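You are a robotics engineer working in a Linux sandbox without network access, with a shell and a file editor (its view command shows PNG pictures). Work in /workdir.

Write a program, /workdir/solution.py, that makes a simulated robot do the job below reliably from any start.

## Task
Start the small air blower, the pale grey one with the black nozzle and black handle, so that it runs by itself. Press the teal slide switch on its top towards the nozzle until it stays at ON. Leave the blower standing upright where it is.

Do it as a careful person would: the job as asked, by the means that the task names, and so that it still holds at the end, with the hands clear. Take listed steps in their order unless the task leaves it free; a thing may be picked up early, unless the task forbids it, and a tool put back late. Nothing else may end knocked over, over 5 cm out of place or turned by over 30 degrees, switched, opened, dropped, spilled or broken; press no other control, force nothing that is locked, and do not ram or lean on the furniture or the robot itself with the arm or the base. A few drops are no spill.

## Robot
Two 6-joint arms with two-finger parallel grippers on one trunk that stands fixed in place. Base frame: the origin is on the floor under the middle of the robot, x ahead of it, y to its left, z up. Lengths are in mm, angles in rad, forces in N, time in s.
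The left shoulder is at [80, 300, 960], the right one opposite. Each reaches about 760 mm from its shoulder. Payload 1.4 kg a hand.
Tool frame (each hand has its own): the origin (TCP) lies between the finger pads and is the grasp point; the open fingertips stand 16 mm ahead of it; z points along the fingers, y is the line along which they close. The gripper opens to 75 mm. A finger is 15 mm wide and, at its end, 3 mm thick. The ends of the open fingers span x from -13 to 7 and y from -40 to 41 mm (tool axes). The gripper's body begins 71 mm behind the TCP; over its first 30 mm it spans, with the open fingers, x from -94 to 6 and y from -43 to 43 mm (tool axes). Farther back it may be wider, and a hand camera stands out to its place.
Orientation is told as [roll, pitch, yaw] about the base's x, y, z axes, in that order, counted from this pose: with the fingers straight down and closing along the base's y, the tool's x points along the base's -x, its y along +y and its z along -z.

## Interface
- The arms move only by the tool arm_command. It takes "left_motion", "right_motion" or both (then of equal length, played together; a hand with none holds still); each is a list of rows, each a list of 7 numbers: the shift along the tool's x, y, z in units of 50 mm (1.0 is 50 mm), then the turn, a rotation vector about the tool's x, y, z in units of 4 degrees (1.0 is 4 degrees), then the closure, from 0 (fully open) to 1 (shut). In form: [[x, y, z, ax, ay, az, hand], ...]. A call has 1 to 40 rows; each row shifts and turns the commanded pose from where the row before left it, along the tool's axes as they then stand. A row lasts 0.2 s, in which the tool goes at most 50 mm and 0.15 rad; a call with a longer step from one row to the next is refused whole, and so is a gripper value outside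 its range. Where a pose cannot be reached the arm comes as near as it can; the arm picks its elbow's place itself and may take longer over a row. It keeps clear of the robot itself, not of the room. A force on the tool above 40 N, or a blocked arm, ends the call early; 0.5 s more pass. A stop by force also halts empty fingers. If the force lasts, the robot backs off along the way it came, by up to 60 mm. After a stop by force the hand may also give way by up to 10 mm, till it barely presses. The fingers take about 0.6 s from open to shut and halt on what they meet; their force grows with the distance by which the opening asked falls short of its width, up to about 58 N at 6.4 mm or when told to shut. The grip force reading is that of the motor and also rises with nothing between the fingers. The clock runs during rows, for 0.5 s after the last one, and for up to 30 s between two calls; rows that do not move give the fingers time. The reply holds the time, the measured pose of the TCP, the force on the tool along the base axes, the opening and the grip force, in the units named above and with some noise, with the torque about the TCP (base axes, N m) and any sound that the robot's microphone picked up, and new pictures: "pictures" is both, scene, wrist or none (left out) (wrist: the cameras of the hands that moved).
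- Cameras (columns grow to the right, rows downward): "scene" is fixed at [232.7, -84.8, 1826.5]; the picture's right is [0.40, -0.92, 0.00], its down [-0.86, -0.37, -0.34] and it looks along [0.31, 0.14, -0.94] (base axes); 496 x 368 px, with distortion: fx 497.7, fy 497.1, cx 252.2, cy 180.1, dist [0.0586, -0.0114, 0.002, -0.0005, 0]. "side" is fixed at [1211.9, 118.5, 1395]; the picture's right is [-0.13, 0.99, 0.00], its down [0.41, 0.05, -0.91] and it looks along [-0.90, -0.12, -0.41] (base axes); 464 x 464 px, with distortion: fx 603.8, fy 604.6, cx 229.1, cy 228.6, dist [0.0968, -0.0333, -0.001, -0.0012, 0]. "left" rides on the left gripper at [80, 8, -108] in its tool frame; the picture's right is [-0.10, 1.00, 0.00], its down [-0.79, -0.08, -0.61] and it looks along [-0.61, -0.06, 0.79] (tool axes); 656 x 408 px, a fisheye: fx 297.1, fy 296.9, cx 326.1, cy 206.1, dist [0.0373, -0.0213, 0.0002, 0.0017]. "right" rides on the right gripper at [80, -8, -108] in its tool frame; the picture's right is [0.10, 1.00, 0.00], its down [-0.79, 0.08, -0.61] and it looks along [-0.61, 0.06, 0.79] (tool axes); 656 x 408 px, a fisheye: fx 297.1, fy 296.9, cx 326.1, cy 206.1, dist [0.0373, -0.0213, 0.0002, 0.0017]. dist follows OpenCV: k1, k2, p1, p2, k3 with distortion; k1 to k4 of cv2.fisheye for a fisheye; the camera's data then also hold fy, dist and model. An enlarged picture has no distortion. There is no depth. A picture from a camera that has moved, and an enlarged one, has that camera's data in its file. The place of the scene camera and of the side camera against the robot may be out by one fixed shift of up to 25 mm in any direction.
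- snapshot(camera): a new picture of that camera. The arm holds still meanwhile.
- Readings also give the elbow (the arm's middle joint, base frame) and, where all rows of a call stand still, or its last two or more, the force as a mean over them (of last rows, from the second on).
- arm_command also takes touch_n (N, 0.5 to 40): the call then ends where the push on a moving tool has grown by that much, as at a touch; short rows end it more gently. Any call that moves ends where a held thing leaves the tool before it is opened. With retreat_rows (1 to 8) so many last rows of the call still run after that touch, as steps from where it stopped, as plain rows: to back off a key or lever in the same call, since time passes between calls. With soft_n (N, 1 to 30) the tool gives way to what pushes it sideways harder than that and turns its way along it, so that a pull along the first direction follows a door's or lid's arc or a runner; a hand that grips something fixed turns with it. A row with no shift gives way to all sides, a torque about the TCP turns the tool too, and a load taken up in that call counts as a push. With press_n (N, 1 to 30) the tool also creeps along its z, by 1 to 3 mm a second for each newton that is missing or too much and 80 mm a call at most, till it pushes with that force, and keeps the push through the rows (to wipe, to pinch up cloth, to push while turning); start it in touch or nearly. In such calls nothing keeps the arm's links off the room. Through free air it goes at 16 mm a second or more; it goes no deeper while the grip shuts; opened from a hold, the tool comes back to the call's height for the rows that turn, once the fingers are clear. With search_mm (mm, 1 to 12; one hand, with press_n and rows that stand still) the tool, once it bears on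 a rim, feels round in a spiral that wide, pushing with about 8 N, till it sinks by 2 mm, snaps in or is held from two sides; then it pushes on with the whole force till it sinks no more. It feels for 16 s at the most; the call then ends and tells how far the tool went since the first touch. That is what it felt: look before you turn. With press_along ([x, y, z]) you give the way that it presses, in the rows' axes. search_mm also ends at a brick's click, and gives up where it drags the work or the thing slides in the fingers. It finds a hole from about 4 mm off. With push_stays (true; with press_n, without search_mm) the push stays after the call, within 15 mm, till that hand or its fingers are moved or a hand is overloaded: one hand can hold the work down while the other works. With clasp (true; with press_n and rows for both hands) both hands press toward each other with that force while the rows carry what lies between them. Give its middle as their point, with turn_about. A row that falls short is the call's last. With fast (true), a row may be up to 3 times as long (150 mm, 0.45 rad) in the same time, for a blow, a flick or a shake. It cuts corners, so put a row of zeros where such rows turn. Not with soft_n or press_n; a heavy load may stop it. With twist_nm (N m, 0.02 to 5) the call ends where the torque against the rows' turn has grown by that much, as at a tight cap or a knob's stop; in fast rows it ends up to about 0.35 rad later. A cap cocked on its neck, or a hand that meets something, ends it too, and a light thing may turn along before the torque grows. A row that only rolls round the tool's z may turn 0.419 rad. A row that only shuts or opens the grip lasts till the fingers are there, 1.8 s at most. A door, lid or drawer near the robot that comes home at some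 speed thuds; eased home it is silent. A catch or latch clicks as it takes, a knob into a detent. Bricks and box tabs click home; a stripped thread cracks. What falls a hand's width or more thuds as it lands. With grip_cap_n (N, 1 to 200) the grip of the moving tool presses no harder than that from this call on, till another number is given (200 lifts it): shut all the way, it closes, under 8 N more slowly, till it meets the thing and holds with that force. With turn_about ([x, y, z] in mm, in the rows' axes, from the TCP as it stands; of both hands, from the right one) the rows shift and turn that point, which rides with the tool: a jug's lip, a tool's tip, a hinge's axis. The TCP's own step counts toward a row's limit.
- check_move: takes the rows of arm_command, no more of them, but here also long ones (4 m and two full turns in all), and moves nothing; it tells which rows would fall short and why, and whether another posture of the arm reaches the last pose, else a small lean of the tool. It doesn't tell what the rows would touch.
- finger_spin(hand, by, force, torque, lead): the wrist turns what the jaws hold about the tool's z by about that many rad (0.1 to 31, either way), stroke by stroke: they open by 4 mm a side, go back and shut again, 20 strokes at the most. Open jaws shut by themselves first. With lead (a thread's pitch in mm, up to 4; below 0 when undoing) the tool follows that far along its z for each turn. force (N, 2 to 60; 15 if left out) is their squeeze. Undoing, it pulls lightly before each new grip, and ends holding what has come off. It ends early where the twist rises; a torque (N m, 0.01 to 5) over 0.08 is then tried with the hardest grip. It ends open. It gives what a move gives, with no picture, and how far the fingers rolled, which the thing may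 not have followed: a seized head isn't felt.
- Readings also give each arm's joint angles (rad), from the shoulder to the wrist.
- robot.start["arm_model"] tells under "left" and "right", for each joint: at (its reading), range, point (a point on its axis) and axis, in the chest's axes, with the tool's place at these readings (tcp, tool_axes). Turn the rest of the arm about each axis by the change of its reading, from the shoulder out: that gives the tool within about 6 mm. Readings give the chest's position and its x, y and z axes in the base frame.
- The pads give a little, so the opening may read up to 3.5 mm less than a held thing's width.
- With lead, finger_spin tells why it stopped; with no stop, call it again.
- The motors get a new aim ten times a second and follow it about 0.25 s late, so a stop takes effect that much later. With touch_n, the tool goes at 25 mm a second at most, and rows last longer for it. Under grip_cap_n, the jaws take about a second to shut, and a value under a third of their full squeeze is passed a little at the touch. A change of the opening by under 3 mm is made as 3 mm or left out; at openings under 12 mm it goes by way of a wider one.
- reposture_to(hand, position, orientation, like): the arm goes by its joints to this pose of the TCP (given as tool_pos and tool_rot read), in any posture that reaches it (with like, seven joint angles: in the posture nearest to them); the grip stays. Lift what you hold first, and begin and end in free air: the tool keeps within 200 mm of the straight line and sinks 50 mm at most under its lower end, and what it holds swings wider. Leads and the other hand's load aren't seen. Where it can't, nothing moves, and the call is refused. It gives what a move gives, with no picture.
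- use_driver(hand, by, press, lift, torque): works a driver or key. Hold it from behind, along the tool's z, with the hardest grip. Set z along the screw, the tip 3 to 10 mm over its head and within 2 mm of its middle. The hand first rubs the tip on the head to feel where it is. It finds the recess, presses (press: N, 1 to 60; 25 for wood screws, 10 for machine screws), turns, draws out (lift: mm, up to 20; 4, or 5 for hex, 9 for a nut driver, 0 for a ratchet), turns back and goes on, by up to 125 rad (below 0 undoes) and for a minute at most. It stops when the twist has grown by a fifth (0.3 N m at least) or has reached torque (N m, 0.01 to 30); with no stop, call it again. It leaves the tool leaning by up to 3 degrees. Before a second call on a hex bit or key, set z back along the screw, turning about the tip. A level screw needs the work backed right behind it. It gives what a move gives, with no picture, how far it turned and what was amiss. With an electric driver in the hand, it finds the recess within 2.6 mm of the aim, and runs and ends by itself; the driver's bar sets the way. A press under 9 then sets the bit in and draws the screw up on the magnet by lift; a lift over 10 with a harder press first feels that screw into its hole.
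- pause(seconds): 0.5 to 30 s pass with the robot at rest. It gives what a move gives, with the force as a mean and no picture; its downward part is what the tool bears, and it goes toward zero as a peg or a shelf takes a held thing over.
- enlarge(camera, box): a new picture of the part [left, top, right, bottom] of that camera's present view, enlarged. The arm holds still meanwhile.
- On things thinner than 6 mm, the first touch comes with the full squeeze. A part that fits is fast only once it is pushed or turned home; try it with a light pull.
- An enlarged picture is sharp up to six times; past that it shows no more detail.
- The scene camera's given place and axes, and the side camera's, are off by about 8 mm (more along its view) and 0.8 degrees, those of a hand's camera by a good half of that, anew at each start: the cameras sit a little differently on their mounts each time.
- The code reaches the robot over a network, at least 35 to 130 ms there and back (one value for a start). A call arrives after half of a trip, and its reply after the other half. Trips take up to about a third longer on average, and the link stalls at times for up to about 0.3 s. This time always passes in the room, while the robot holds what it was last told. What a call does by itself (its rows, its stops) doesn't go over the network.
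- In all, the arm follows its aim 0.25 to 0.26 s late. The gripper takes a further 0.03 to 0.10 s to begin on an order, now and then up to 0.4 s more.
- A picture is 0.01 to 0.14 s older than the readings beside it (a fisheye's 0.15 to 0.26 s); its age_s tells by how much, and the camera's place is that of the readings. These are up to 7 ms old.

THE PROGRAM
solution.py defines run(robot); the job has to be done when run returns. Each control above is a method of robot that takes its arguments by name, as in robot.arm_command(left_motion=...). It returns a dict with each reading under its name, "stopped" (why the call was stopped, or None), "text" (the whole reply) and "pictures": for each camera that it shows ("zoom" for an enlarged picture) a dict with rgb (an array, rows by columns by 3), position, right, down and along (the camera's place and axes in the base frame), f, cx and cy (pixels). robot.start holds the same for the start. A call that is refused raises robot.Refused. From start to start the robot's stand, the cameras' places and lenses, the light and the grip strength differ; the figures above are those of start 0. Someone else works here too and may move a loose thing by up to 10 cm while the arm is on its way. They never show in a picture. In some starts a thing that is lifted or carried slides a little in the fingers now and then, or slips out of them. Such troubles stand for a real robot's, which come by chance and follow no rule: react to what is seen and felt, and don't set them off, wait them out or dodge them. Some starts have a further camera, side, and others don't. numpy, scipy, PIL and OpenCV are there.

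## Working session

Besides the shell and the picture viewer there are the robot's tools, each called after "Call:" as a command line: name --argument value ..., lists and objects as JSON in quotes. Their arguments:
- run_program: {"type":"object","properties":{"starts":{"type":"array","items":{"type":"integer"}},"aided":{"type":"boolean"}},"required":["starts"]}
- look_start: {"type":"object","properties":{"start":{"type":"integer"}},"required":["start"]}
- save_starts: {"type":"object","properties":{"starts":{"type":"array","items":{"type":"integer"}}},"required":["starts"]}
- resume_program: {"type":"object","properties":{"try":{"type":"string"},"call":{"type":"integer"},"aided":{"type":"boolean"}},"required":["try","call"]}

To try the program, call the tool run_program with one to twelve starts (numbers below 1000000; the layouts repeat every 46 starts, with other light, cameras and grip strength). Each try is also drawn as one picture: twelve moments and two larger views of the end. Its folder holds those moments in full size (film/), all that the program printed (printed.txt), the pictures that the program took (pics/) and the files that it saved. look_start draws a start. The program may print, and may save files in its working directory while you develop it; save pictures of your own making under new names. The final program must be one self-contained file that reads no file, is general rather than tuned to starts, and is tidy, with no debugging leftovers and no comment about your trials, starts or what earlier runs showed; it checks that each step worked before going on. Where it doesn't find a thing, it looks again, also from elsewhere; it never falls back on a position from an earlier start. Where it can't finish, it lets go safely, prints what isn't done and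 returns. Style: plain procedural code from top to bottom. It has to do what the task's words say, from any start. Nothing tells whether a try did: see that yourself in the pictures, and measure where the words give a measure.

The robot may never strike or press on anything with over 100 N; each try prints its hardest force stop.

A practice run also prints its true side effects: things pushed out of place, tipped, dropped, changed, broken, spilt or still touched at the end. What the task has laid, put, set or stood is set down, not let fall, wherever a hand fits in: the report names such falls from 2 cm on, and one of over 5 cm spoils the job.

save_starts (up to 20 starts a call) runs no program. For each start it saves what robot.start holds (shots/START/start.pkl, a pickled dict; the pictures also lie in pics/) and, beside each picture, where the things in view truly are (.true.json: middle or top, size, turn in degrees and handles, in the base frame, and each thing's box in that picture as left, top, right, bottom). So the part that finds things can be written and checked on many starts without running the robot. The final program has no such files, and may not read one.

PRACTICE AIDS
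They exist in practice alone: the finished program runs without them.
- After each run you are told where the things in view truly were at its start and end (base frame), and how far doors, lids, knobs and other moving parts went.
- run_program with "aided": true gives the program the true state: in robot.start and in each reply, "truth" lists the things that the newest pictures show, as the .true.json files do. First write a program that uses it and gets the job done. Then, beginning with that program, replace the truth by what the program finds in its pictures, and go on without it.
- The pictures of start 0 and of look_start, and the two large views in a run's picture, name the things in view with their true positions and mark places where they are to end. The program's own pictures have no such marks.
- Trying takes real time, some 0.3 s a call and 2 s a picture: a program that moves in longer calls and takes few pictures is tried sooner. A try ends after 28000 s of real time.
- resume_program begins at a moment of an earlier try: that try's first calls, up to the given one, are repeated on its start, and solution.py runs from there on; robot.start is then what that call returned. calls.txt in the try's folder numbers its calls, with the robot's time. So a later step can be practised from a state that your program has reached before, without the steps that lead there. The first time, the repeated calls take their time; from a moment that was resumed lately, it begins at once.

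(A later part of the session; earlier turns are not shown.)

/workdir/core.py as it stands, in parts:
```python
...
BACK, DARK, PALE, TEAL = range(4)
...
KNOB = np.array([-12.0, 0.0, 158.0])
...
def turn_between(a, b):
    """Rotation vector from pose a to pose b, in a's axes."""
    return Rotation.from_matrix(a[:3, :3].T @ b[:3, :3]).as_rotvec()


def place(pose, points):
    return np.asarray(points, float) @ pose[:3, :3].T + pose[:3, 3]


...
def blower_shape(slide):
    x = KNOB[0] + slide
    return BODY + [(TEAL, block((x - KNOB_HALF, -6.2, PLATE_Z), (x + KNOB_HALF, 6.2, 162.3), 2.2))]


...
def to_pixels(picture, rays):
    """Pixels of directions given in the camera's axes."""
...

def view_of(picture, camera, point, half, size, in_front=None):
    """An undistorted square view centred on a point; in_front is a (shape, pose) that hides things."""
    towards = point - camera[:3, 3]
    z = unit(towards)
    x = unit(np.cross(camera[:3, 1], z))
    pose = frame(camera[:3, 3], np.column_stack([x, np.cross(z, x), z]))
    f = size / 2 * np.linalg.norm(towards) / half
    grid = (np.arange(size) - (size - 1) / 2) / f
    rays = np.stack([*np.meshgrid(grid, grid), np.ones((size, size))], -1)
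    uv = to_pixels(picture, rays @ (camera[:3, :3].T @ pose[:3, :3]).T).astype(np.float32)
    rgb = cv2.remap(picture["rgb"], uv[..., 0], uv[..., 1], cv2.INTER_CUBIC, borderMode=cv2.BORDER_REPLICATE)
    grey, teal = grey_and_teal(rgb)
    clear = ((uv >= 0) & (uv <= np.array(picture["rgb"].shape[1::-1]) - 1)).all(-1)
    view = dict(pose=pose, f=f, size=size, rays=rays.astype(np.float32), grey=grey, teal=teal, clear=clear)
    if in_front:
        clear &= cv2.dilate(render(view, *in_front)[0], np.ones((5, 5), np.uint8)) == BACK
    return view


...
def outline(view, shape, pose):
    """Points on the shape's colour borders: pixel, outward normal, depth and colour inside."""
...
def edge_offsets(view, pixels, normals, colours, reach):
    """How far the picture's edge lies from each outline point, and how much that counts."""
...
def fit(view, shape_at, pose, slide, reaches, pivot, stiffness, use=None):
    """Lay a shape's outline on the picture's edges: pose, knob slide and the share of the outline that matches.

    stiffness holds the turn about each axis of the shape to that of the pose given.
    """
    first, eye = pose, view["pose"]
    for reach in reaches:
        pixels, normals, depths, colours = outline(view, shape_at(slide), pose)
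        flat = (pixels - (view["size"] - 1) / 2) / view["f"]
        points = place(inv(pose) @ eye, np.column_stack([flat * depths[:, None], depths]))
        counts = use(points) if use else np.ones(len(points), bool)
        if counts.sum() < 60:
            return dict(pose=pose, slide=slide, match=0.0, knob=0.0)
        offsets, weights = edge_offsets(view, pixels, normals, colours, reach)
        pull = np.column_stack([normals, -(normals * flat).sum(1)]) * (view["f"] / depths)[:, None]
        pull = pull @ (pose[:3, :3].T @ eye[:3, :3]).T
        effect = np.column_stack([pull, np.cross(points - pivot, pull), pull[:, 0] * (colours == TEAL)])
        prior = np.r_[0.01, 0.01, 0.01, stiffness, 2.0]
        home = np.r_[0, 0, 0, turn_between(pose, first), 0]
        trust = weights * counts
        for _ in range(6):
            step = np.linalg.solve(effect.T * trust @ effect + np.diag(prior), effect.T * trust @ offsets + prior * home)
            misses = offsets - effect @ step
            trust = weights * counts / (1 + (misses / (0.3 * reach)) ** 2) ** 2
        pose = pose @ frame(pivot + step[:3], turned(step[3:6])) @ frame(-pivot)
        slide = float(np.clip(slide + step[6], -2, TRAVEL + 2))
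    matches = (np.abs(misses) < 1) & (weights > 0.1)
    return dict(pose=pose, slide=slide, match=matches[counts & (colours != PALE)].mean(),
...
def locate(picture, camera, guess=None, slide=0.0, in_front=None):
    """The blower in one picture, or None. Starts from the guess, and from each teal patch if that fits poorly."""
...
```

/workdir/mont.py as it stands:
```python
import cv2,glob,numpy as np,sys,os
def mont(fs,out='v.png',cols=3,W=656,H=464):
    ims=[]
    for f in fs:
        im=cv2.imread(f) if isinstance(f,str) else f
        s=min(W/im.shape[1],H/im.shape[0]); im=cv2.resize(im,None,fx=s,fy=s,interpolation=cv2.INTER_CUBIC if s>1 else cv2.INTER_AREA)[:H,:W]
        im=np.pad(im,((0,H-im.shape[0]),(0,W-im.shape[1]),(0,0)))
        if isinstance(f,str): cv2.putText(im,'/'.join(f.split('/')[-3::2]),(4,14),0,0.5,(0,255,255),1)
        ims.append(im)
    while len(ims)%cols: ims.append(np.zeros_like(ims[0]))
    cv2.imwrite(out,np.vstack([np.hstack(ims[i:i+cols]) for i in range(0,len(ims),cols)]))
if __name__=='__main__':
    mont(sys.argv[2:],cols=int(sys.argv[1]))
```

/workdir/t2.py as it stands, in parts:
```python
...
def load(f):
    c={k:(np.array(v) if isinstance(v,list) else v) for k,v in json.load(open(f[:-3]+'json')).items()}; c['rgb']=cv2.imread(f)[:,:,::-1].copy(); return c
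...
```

View /workdir/v.png

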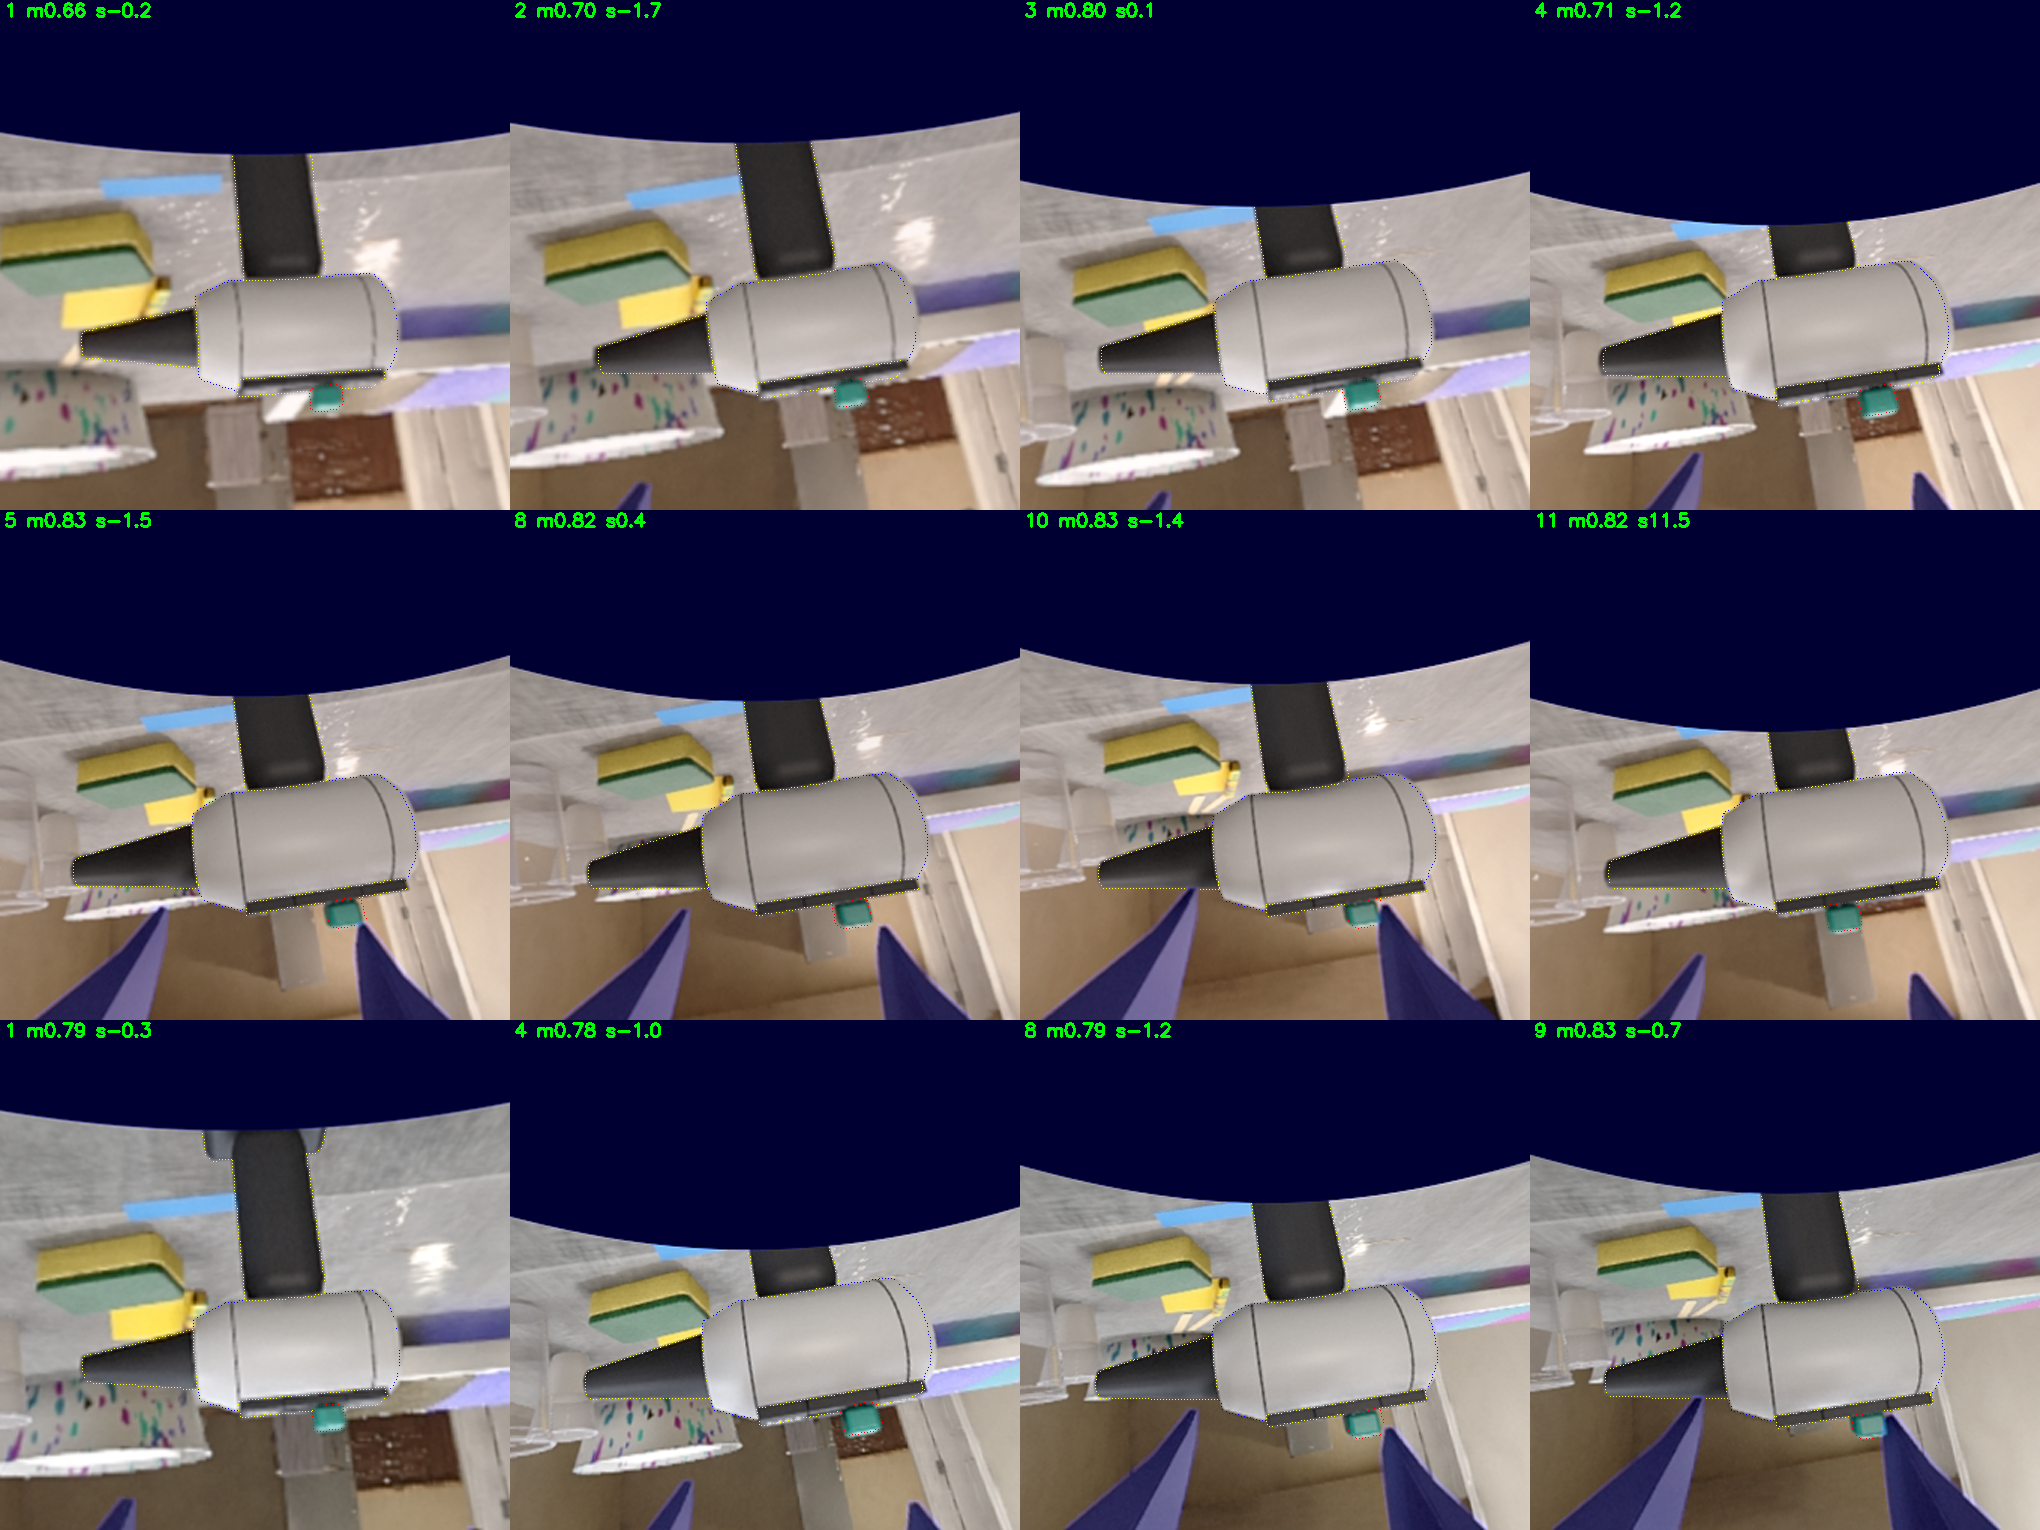

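```bash
cd /workdir && cat > t7.py <<'E'
import pickle,glob,sys,time,cv2
from core import *
from mont import mont
np.set_printoptions(precision=1,suppress=True,linewidth=170)
ims=[]
for run,i in [('008_start0',1),('008_start0',4),('008_start0',10),('008_start2',9),('008_start1',9),('008_start8',10)]:
    l=pickle.load(open(f'runs/{run}/log.pkl','rb'))[i]; r=l['seen']
    v=view_of(l['picture'],l['camera'],place(r['pose'],[20,0,120]),85,340,l['in_front'])
    uv=to_pixels(l['picture'],v['rays']@(l['camera'][:3,:3].T@v['pose'][:3,:3]).T).astype(np.float32)
    im=cv2.remap(l['picture']['rgb'],uv[...,0],uv[...,1],cv2.INTER_CUBIC)[:,:,::-1]
    k=2.9; im=cv2.resize(((im/255)**0.7*255).astype(np.uint8),None,fx=k,fy=k,interpolation=cv2.INTER_CUBIC)
    px,n,d,c=outline(v,blower_shape(r['slide']),r['pose']); o,w=edge_offsets(v,px,n,c,4)
    for p,nn,oo,ww in list(zip(px,n,o,w))[::3]:
        a=(p+.5)*k; b=a+nn*oo*k*4
        if ww>0.1: cv2.line(im,tuple(a.astype(int)),tuple(b.astype(int)),(0,0,255) if oo>0 else (255,255,0),1)
        im[int(a[1]),int(a[0])]=(0,255,255)
    print(run,i,[round(float(np.median(o[(c==cc)&(w>.3)]))/2,2) for cc in (DARK,PALE,TEAL)])
    ims.append(im[130:800])
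mont(ims,cols=2,W=986,H=670)
E
python t7.py
```

```text
008_start0 1 [-0.4, nan, -0.11]
008_start0 4 [-0.07, nan, -0.49]
008_start0 10 [-0.07, nan, -0.6]
008_start2 9 [-0.03, nan, -0.4]
008_start1 9 [-0.25, nan, -0.56]
008_start8 10 [-0.1, nan, -0.37]
numpy/_core/fromnumeric.py:3860: RuntimeWarning: Mean of empty slice.
  return _methods._mean(a, axis=axis, dtype=dtype,
numpy/_core/_methods.py:144: RuntimeWarning: invalid value encountered in scalar divide
  ret = ret.dtype.type(ret / rcount)
```

View /workdir/v.png

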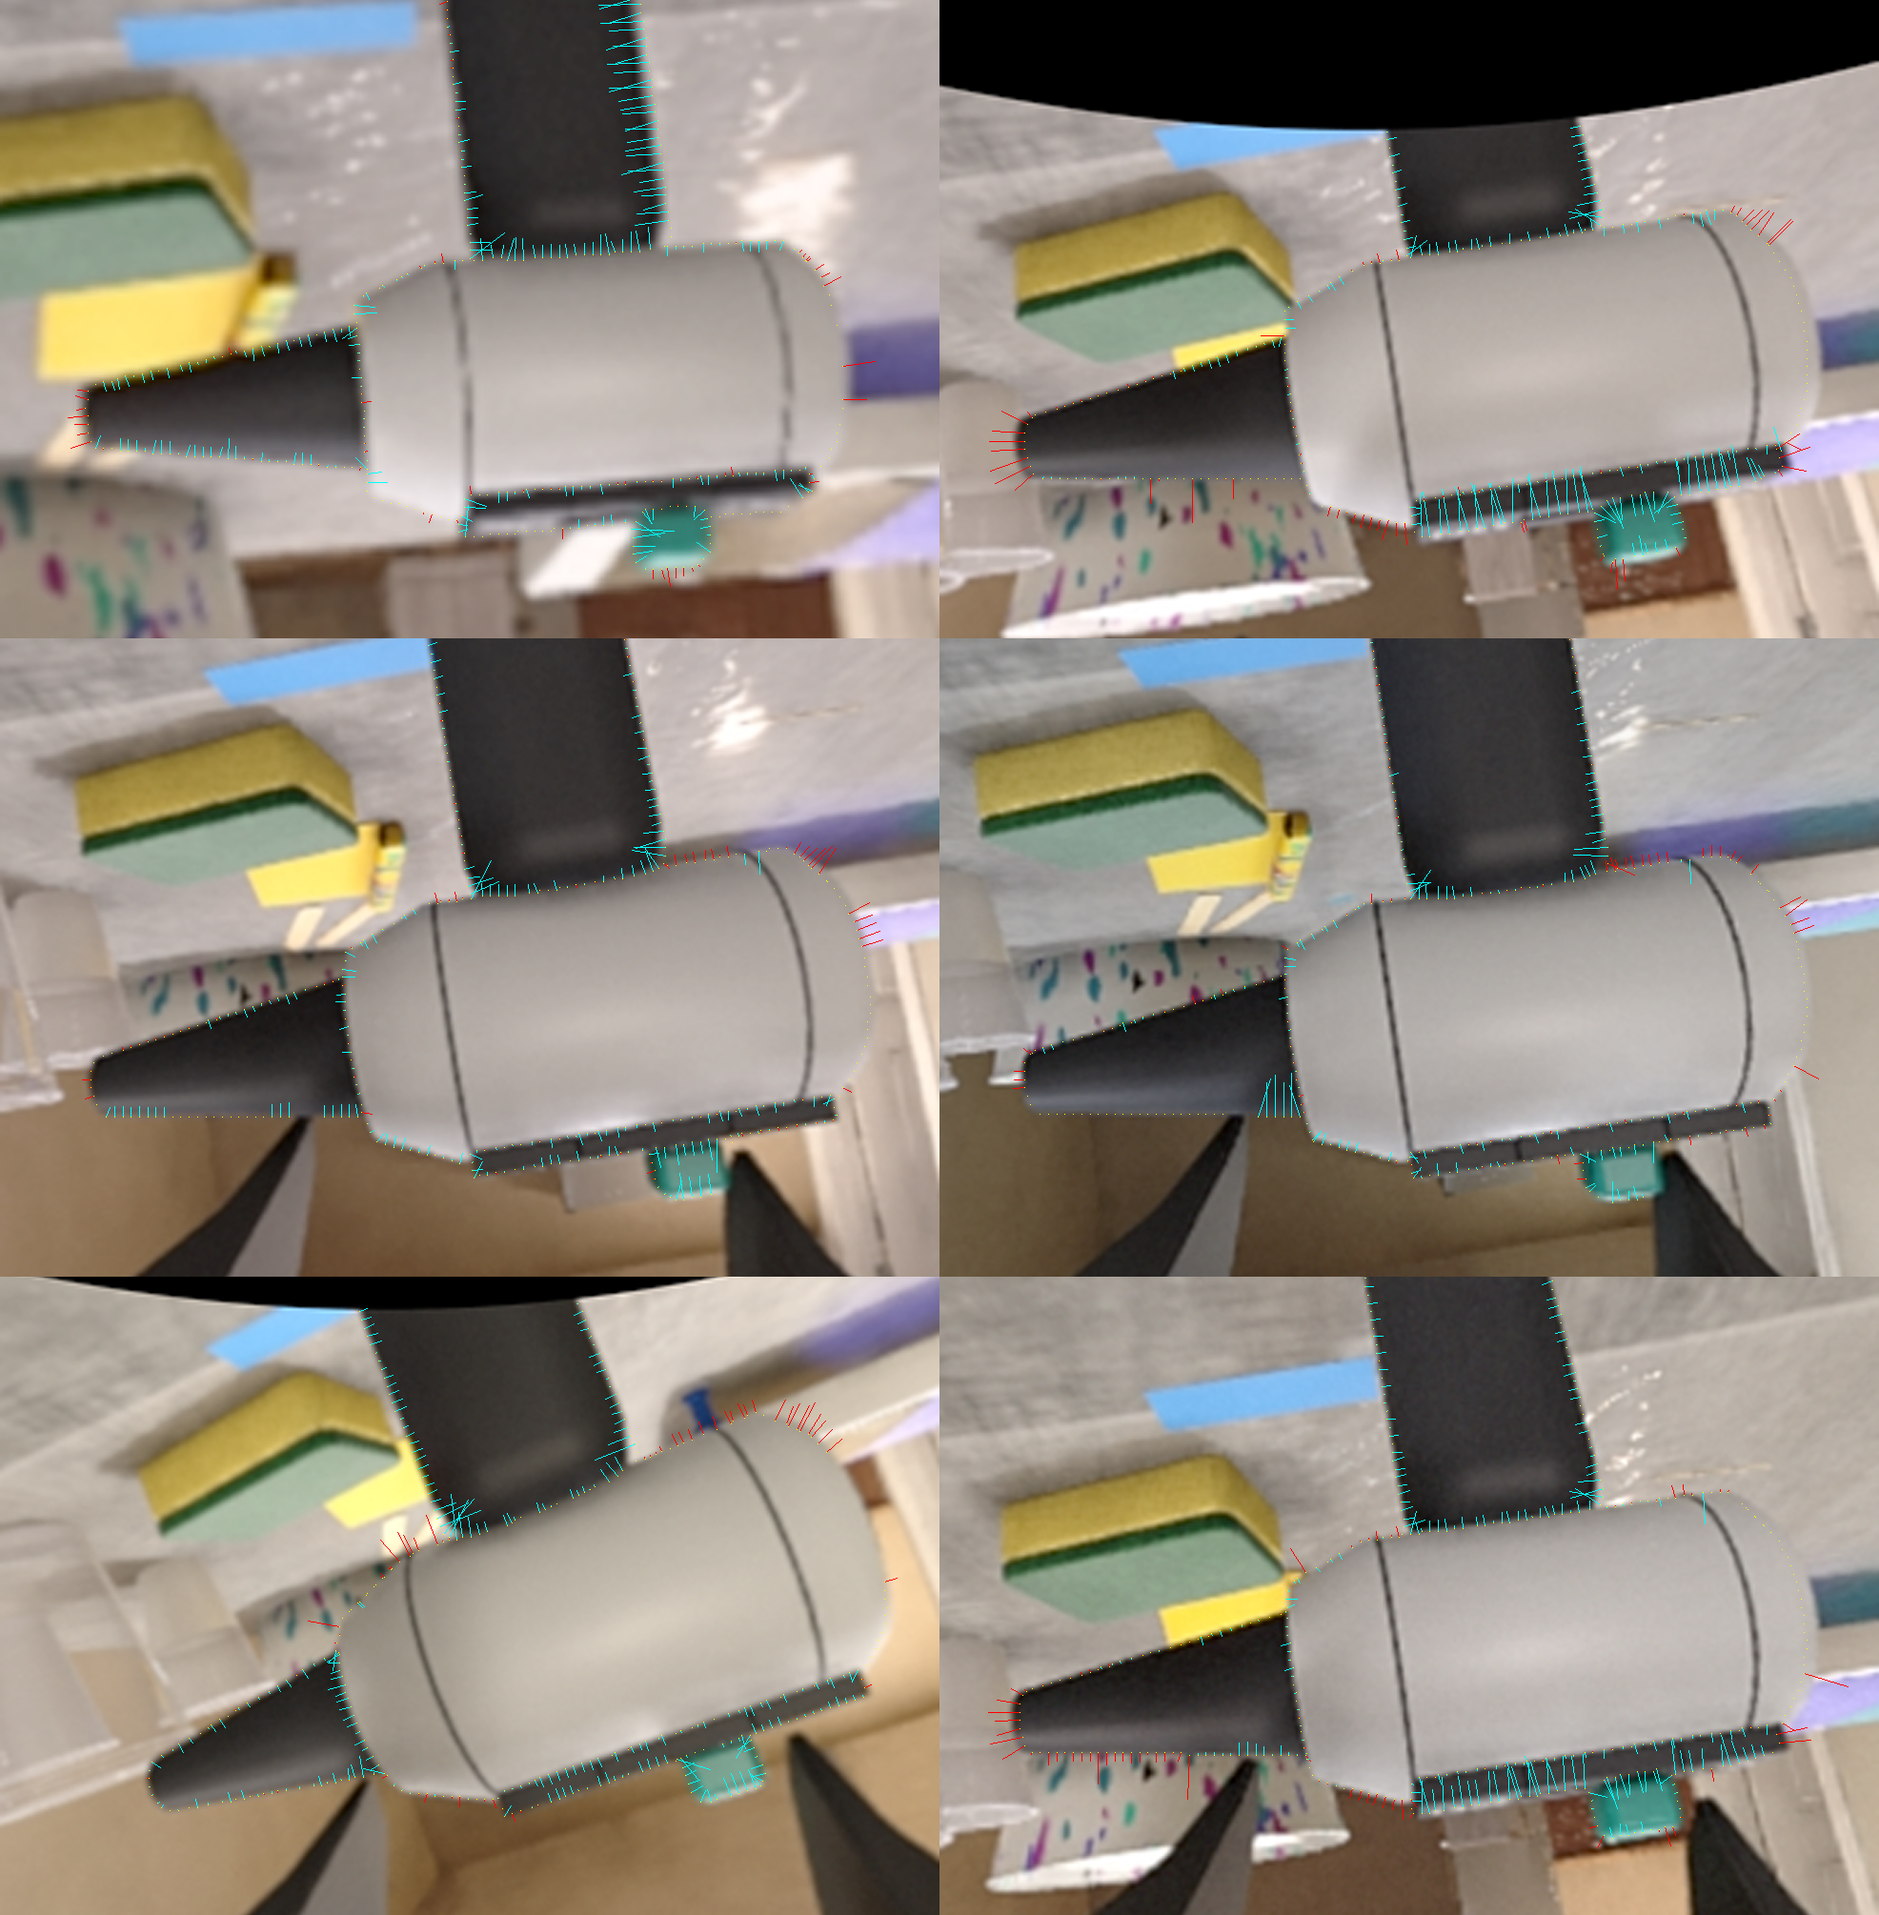

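```bash
cd /workdir && python - <<'E'
s=open('core.py').read()
s=s.replace('''        effect = np.column_stack([pull, np.cross(points - pivot, pull), pull[:, 0] * (colours == TEAL)])
        prior = np.r_[0.01, 0.01, 0.01, stiffness, 2.0]
        home = np.r_[0, 0, 0, turn_between(pose, first), 0]
''','''        effect = np.column_stack([pull, np.cross(points - pivot, pull), pull[:, 0] * (colours == TEAL),
                                  colours == DARK, colours == TEAL])
        prior = np.r_[0.01, 0.01, 0.01, stiffness, 1.0, 3.0 * reach ** 2, 0.5 * reach ** 2]
        home = np.r_[0, 0, 0, turn_between(pose, first), 0, 0, 0]
''')
s=s.replace('''    stiffness holds the turn about each axis of the shape to that of the pose given.
''','''    stiffness holds the turn about each axis of the shape to that of the pose given. Blur makes dark
    and teal parts look thinner; by how much is solved for along with the rest.
''')
open('core.py','w').write(s)
E
cat > t8.py <<'E'
import pickle,glob,sys,time
from core import *
np.set_printoptions(precision=1,suppress=True,linewidth=170)
def e(T): return Rotation.from_matrix(T[:3,:3]).as_euler('xyz',degrees=True)
for run in sys.argv[1:]:
    print(run)
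    for i,l in enumerate(pickle.load(open(f'{run}/log.pkl','rb'))):
        r=l['seen']; t=time.time(); n=locate(l['picture'],l['camera'],l['guess'],l['slide'],l['in_front'])
        f=lambda r: 'NONE' if r is None else f"{place(r['pose'],KNOB)} {e(r['pose'])} s{r['slide']:.1f} m{r['match']:.2f} k{r['knob']:.0f}"
        print(i,f(r),' | ',f(n),round(time.time()-t,1))
E
python t8.py runs/008_start0 runs/008_start2 runs/008_start4 runs/008_start8
```

```text
runs/008_start0
0 [605.9  -8.3 931.8] [  0.   -0.  -89.4] s-0.3 m0.81 k40  |  [606.   -8.2 931.5] [  0.   -0.  -89.4] s-0.1 m0.82 k46 1.0
1 [626.2  10.1 920.8] [ -1.8   3.2 -91.1] s-0.2 m0.66 k29  |  [624.3  10.2 921.2] [  1.1   3.  -92.9] s0.3 m0.82 k30 0.8
2 [629.4   8.6 920. ] [ -1.8   3.1 -92. ] s-1.7 m0.70 k24  |  [625.6   9.  920.6] [ -0.6   2.8 -93.1] s-0.7 m0.82 k28 0.9
3 [625.3  12.4 922.1] [ -1.7   2.8 -92.1] s0.1 m0.80 k32  |  [624.7  12.5 922.2] [ -0.1   2.4 -93.8] s-0.2 m0.86 k31 0.2
4 [626.6  14.4 921.7] [ -2.2   2.7 -92.5] s-1.2 m0.71 k19  |  [623.4  14.7 922.6] [  0.8   2.7 -93.8] s-0.3 m0.80 k41 0.9
5 [623.6  16.5 922.2] [ -0.8   2.6 -93.1] s-1.5 m0.83 k14  |  [622.7  16.5 922.5] [  0.1   2.5 -93.6] s-0.4 m0.94 k34 0.2
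6 [623.   16.7 922.4] [ -0.2   2.7 -93.4] s0.4 m0.85 k14  |  [622.2  16.8 922.6] [  0.7   2.7 -93.8] s-0.3 m0.95 k39 0.2
7 [622.7  16.  922.3] [  0.5   2.9 -93.3] s0.5 m0.85 k12  |  [622.8  16.  922.3] [  0.4   2.9 -93.6] s-0.6 m0.93 k39 0.2
8 [622.2  16.5 922.5] [  0.7   2.9 -93.4] s0.4 m0.82 k9  |  [622.2  16.5 922.5] [  0.6   2.9 -93.3] s-0.6 m0.92 k40 0.2
9 [621.8  15.7 922.7] [  1.4   2.9 -93.5] s-1.4 m0.81 k11  |  [622.1  15.7 922.5] [  0.8   2.9 -93.4] s-0.4 m0.88 k40 0.2
10 [620.9  16.2 922.7] [  2.1   2.9 -93.2] s-1.4 m0.83 k15  |  [621.2  16.2 922.7] [  1.6   2.9 -93.4] s-0.7 m0.88 k28 0.2
11 [624.1  17.8 922.1] [ -2.2   2.8 -91.9] s11.5 m0.82 k23  |  [623.5  17.9 922.3] [ -1.    2.5 -93.9] s11.7 m0.91 k37 0.2
12 [606.   -7.4 931.8] [  0.    0.  -89.3] s12.1 m0.80 k36  |  [606.   -7.4 931.6] [  0.   -0.  -89.3] s12.0 m0.82 k47 0.9
runs/008_start2
0 [564.6  77.  940. ] [  0.    0.1 -89.3] s0.1 m0.92 k15  |  [564.4  77.1 940.9] [ -0.    0.1 -89.3] s0.3 m0.96 k38 0.4
1 [566.5  75.6 945.1] [  2.5   3.6 -90.2] s-0.3 m0.79 k24  |  [565.4  75.7 945.2] [  2.9   3.5 -90.4] s0.0 m0.81 k25 1.0
2 [566.5  71.4 943.5] [  2.2   3.4 -89.9] s-0.6 m0.78 k28  |  [566.6  71.5 943.4] [  2.2   3.2 -90.6] s-0.6 m0.81 k31 1.1
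3 [568.   72.9 943.1] [  2.1   3.1 -89.7] s-0.9 m0.79 k23  |  [565.9  73.  943.5] [  3.7   3.  -90.7] s-0.3 m0.83 k27 1.1
4 [568.   72.5 940.7] [  2.    2.4 -89.6] s-1.0 m0.78 k22  |  [567.4  72.6 940.8] [  3.    2.4 -90.1] s-1.0 m0.82 k31 1.1
5 [566.1  72.1 939.2] [  3.    2.6 -89.3] s-0.7 m0.88 k23  |  [565.4  72.2 939.3] [  3.7   2.6 -89.5] s-0.5 m0.91 k37 0.2
6 [563.4  72.8 941.4] [  4.2   2.8 -89. ] s0.0 m0.86 k22  |  [562.9  72.8 941.4] [  4.8   2.8 -89.1] s-0.3 m0.92 k40 0.2
7 [562.6  72.9 941.8] [  4.7   2.9 -88.8] s-0.9 m0.85 k22  |  [562.3  72.9 941.8] [  5.2   2.9 -89. ] s-0.3 m0.91 k43 0.2
8 [561.6  72.5 941.7] [  5.4   2.8 -88.9] s-1.2 m0.79 k21  |  [561.8  72.5 941.7] [  5.5   2.9 -89.4] s-0.3 m0.85 k40 1.1
9 [561.   72.4 942.1] [  5.9   3.  -88.7] s-0.7 m0.83 k24  |  [561.2  72.4 942.1] [  5.8   3.1 -89.3] s-0.3 m0.85 k29 1.2
10 [565.   74.  941.9] [  2.9   2.7 -88.7] s11.8 m0.86 k22  |  [564.6  74.1 941.9] [  3.3   2.6 -89.4] s11.5 m0.88 k38 0.2
11 [565.6  77.3 938.8] [  0.    0.1 -87.4] s13.0 m0.85 k19  |  [565.2  77.4 940.5] [  0.    0.1 -87.4] s12.4 m0.89 k32 0.6
runs/008_start4
0 [583.1  17.9 925.1] [  0.   -0.  -89.5] s-0.3 m0.73 k37  |  [582.9  17.9 925.3] [  0.   -0.  -89.5] s-0.4 m0.73 k40 0.6
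1 [572.  22. 938.] [  0.6  -0.4 -89. ] s-0.1 m0.84 k29  |  [571.   21.9 938.1] [  1.1  -0.2 -88.3] s-0.3 m0.86 k37 0.1
2 [571.9  20.7 937.6] [  3.2  -0.  -88.3] s-0.2 m0.90 k38  |  [571.2  20.7 937.8] [  3.5  -0.1 -88.4] s-0.1 m0.91 k38 0.1
3 [571.   18.5 936.1] [  4.2  -0.4 -88.5] s0.0 m0.92 k39  |  [569.9  18.6 936.4] [  5.1  -0.4 -88.8] s0.2 m0.94 k41 0.1
4 [569.3  17.2 933.8] [  4.5  -0.4 -88.6] s0.4 m0.88 k30  |  [568.6  17.2 933.9] [  5.5  -0.5 -89.1] s-0.1 m0.94 k43 0.1
5 [569.   17.5 933.2] [  4.4  -0.5 -88.5] s-0.0 m0.81 k21  |  [568.1  17.6 933.4] [  5.5  -0.5 -89.1] s-0.1 m0.86 k36 0.1
6 [570.2  17.9 933.1] [  3.1  -0.4 -87.8] s-0.9 m0.79 k25  |  [568.4  18.  933.4] [  4.5  -0.6 -89. ] s-0.3 m0.85 k38 1.0
7 [571.1  17.6 932.9] [  2.4  -0.6 -87.8] s-1.2 m0.79 k27  |  [569.1  17.7 933.2] [  3.8  -0.6 -88.9] s-0.6 m0.86 k44 0.2
8 [570.8  17.9 932.5] [  2.7  -0.5 -87.5] s-1.2 m0.78 k19  |  [569.   18.  932.8] [  3.9  -0.6 -88.7] s-0.5 m0.85 k33 0.2
9 [569.   18.8 932.6] [  3.5  -0.5 -88. ] s-1.2 m0.79 k16  |  [568.2  18.9 932.7] [  4.   -0.6 -88.8] s-0.5 m0.85 k31 1.1
10 [569.   19.  933.9] [  4.4  -0.6 -87.5] s11.7 m0.87 k29  |  [568.4  19.1 934. ] [  5.1  -0.6 -87.8] s12.0 m0.92 k39 0.2
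11 [583.1  18.2 926.2] [  0.   -0.  -88.7] s12.2 m0.73 k34  |  [583.3  18.2 926. ] [  0.   -0.  -88.7] s12.0 m0.74 k41 0.8
runs/008_start8
0 [541.7  24.9 930.8] [  0.    0.1 -89.8] s-0.1 m0.74 k35  |  [541.3  24.8 931.7] [  0.    0.  -89.7] s-0.0 m0.75 k41 1.0
1 [525.4  12.7 923. ] [  0.8  -0.3 -90.6] s-0.6 m0.85 k39  |  [523.9  12.8 923.5] [  1.4  -0.4 -90.8] s-0.3 m0.88 k37 0.2
2 [526.6   9.9 921.9] [  0.4  -0.6 -90.5] s-0.3 m0.83 k32  |  [525.   10.1 922.2] [  1.   -0.8 -90.8] s-0.2 m0.89 k42 0.2
3 [524.3  11.6 922.2] [  1.   -0.7 -90.5] s0.1 m0.84 k35  |  [523.9  11.5 922.3] [  2.   -0.8 -91.1] s-0.2 m0.90 k41 0.2
4 [523.1  12.8 922. ] [  1.5  -0.7 -90.6] s0.4 m0.89 k30  |  [522.7  12.8 922.2] [  2.4  -0.8 -91.1] s0.4 m0.93 k34 0.2
5 [522.3  14.7 921.3] [  1.2  -0.7 -90.3] s-0.1 m0.81 k27  |  [521.   14.8 921.6] [  2.6  -0.7 -90.9] s0.2 m0.89 k44 0.2
6 [521.9  15.2 921.2] [  1.1  -0.7 -90.3] s-0.2 m0.82 k33  |  [520.7  15.3 921.6] [  2.7  -0.7 -90.9] s0.2 m0.88 k41 0.2
7 [521.8  15.2 921.2] [  1.3  -0.7 -90.1] s-0.2 m0.84 k34  |  [520.7  15.3 921.5] [  2.4  -0.8 -90.8] s0.1 m0.90 k42 0.2
8 [522.   15.1 921.1] [  1.   -0.7 -90.3] s-0.4 m0.80 k31  |  [520.9  15.2 921.4] [  2.1  -0.8 -90.9] s0.0 m0.85 k42 0.2
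9 [522.6  15.2 921. ] [  0.8  -0.7 -90.1] s-0.4 m0.80 k27  |  [521.   15.3 921.4] [  2.3  -0.8 -90.9] s-0.0 m0.85 k40 1.1
10 [524.   14.4 920.6] [ -0.   -0.8 -90.4] s-0.8 m0.76 k31  |  [521.1  14.5 921.3] [  2.3  -0.8 -90.9] s0.1 m0.82 k42 1.1
11 [522.2  17.2 922.2] [  1.6  -0.7 -90.4] s12.2 m0.82 k31  |  [521.2  17.2 922.5] [  2.6  -0.7 -90.8] s12.0 m0.88 k38 0.2
12 [542.6  27.4 930.1] [ -0.    0.1 -89.8] s12.6 m0.73 k35  |  [542.3  27.4 930.7] [  0.    0.1 -89.8] s12.6 m0.74 k38 0.9
```

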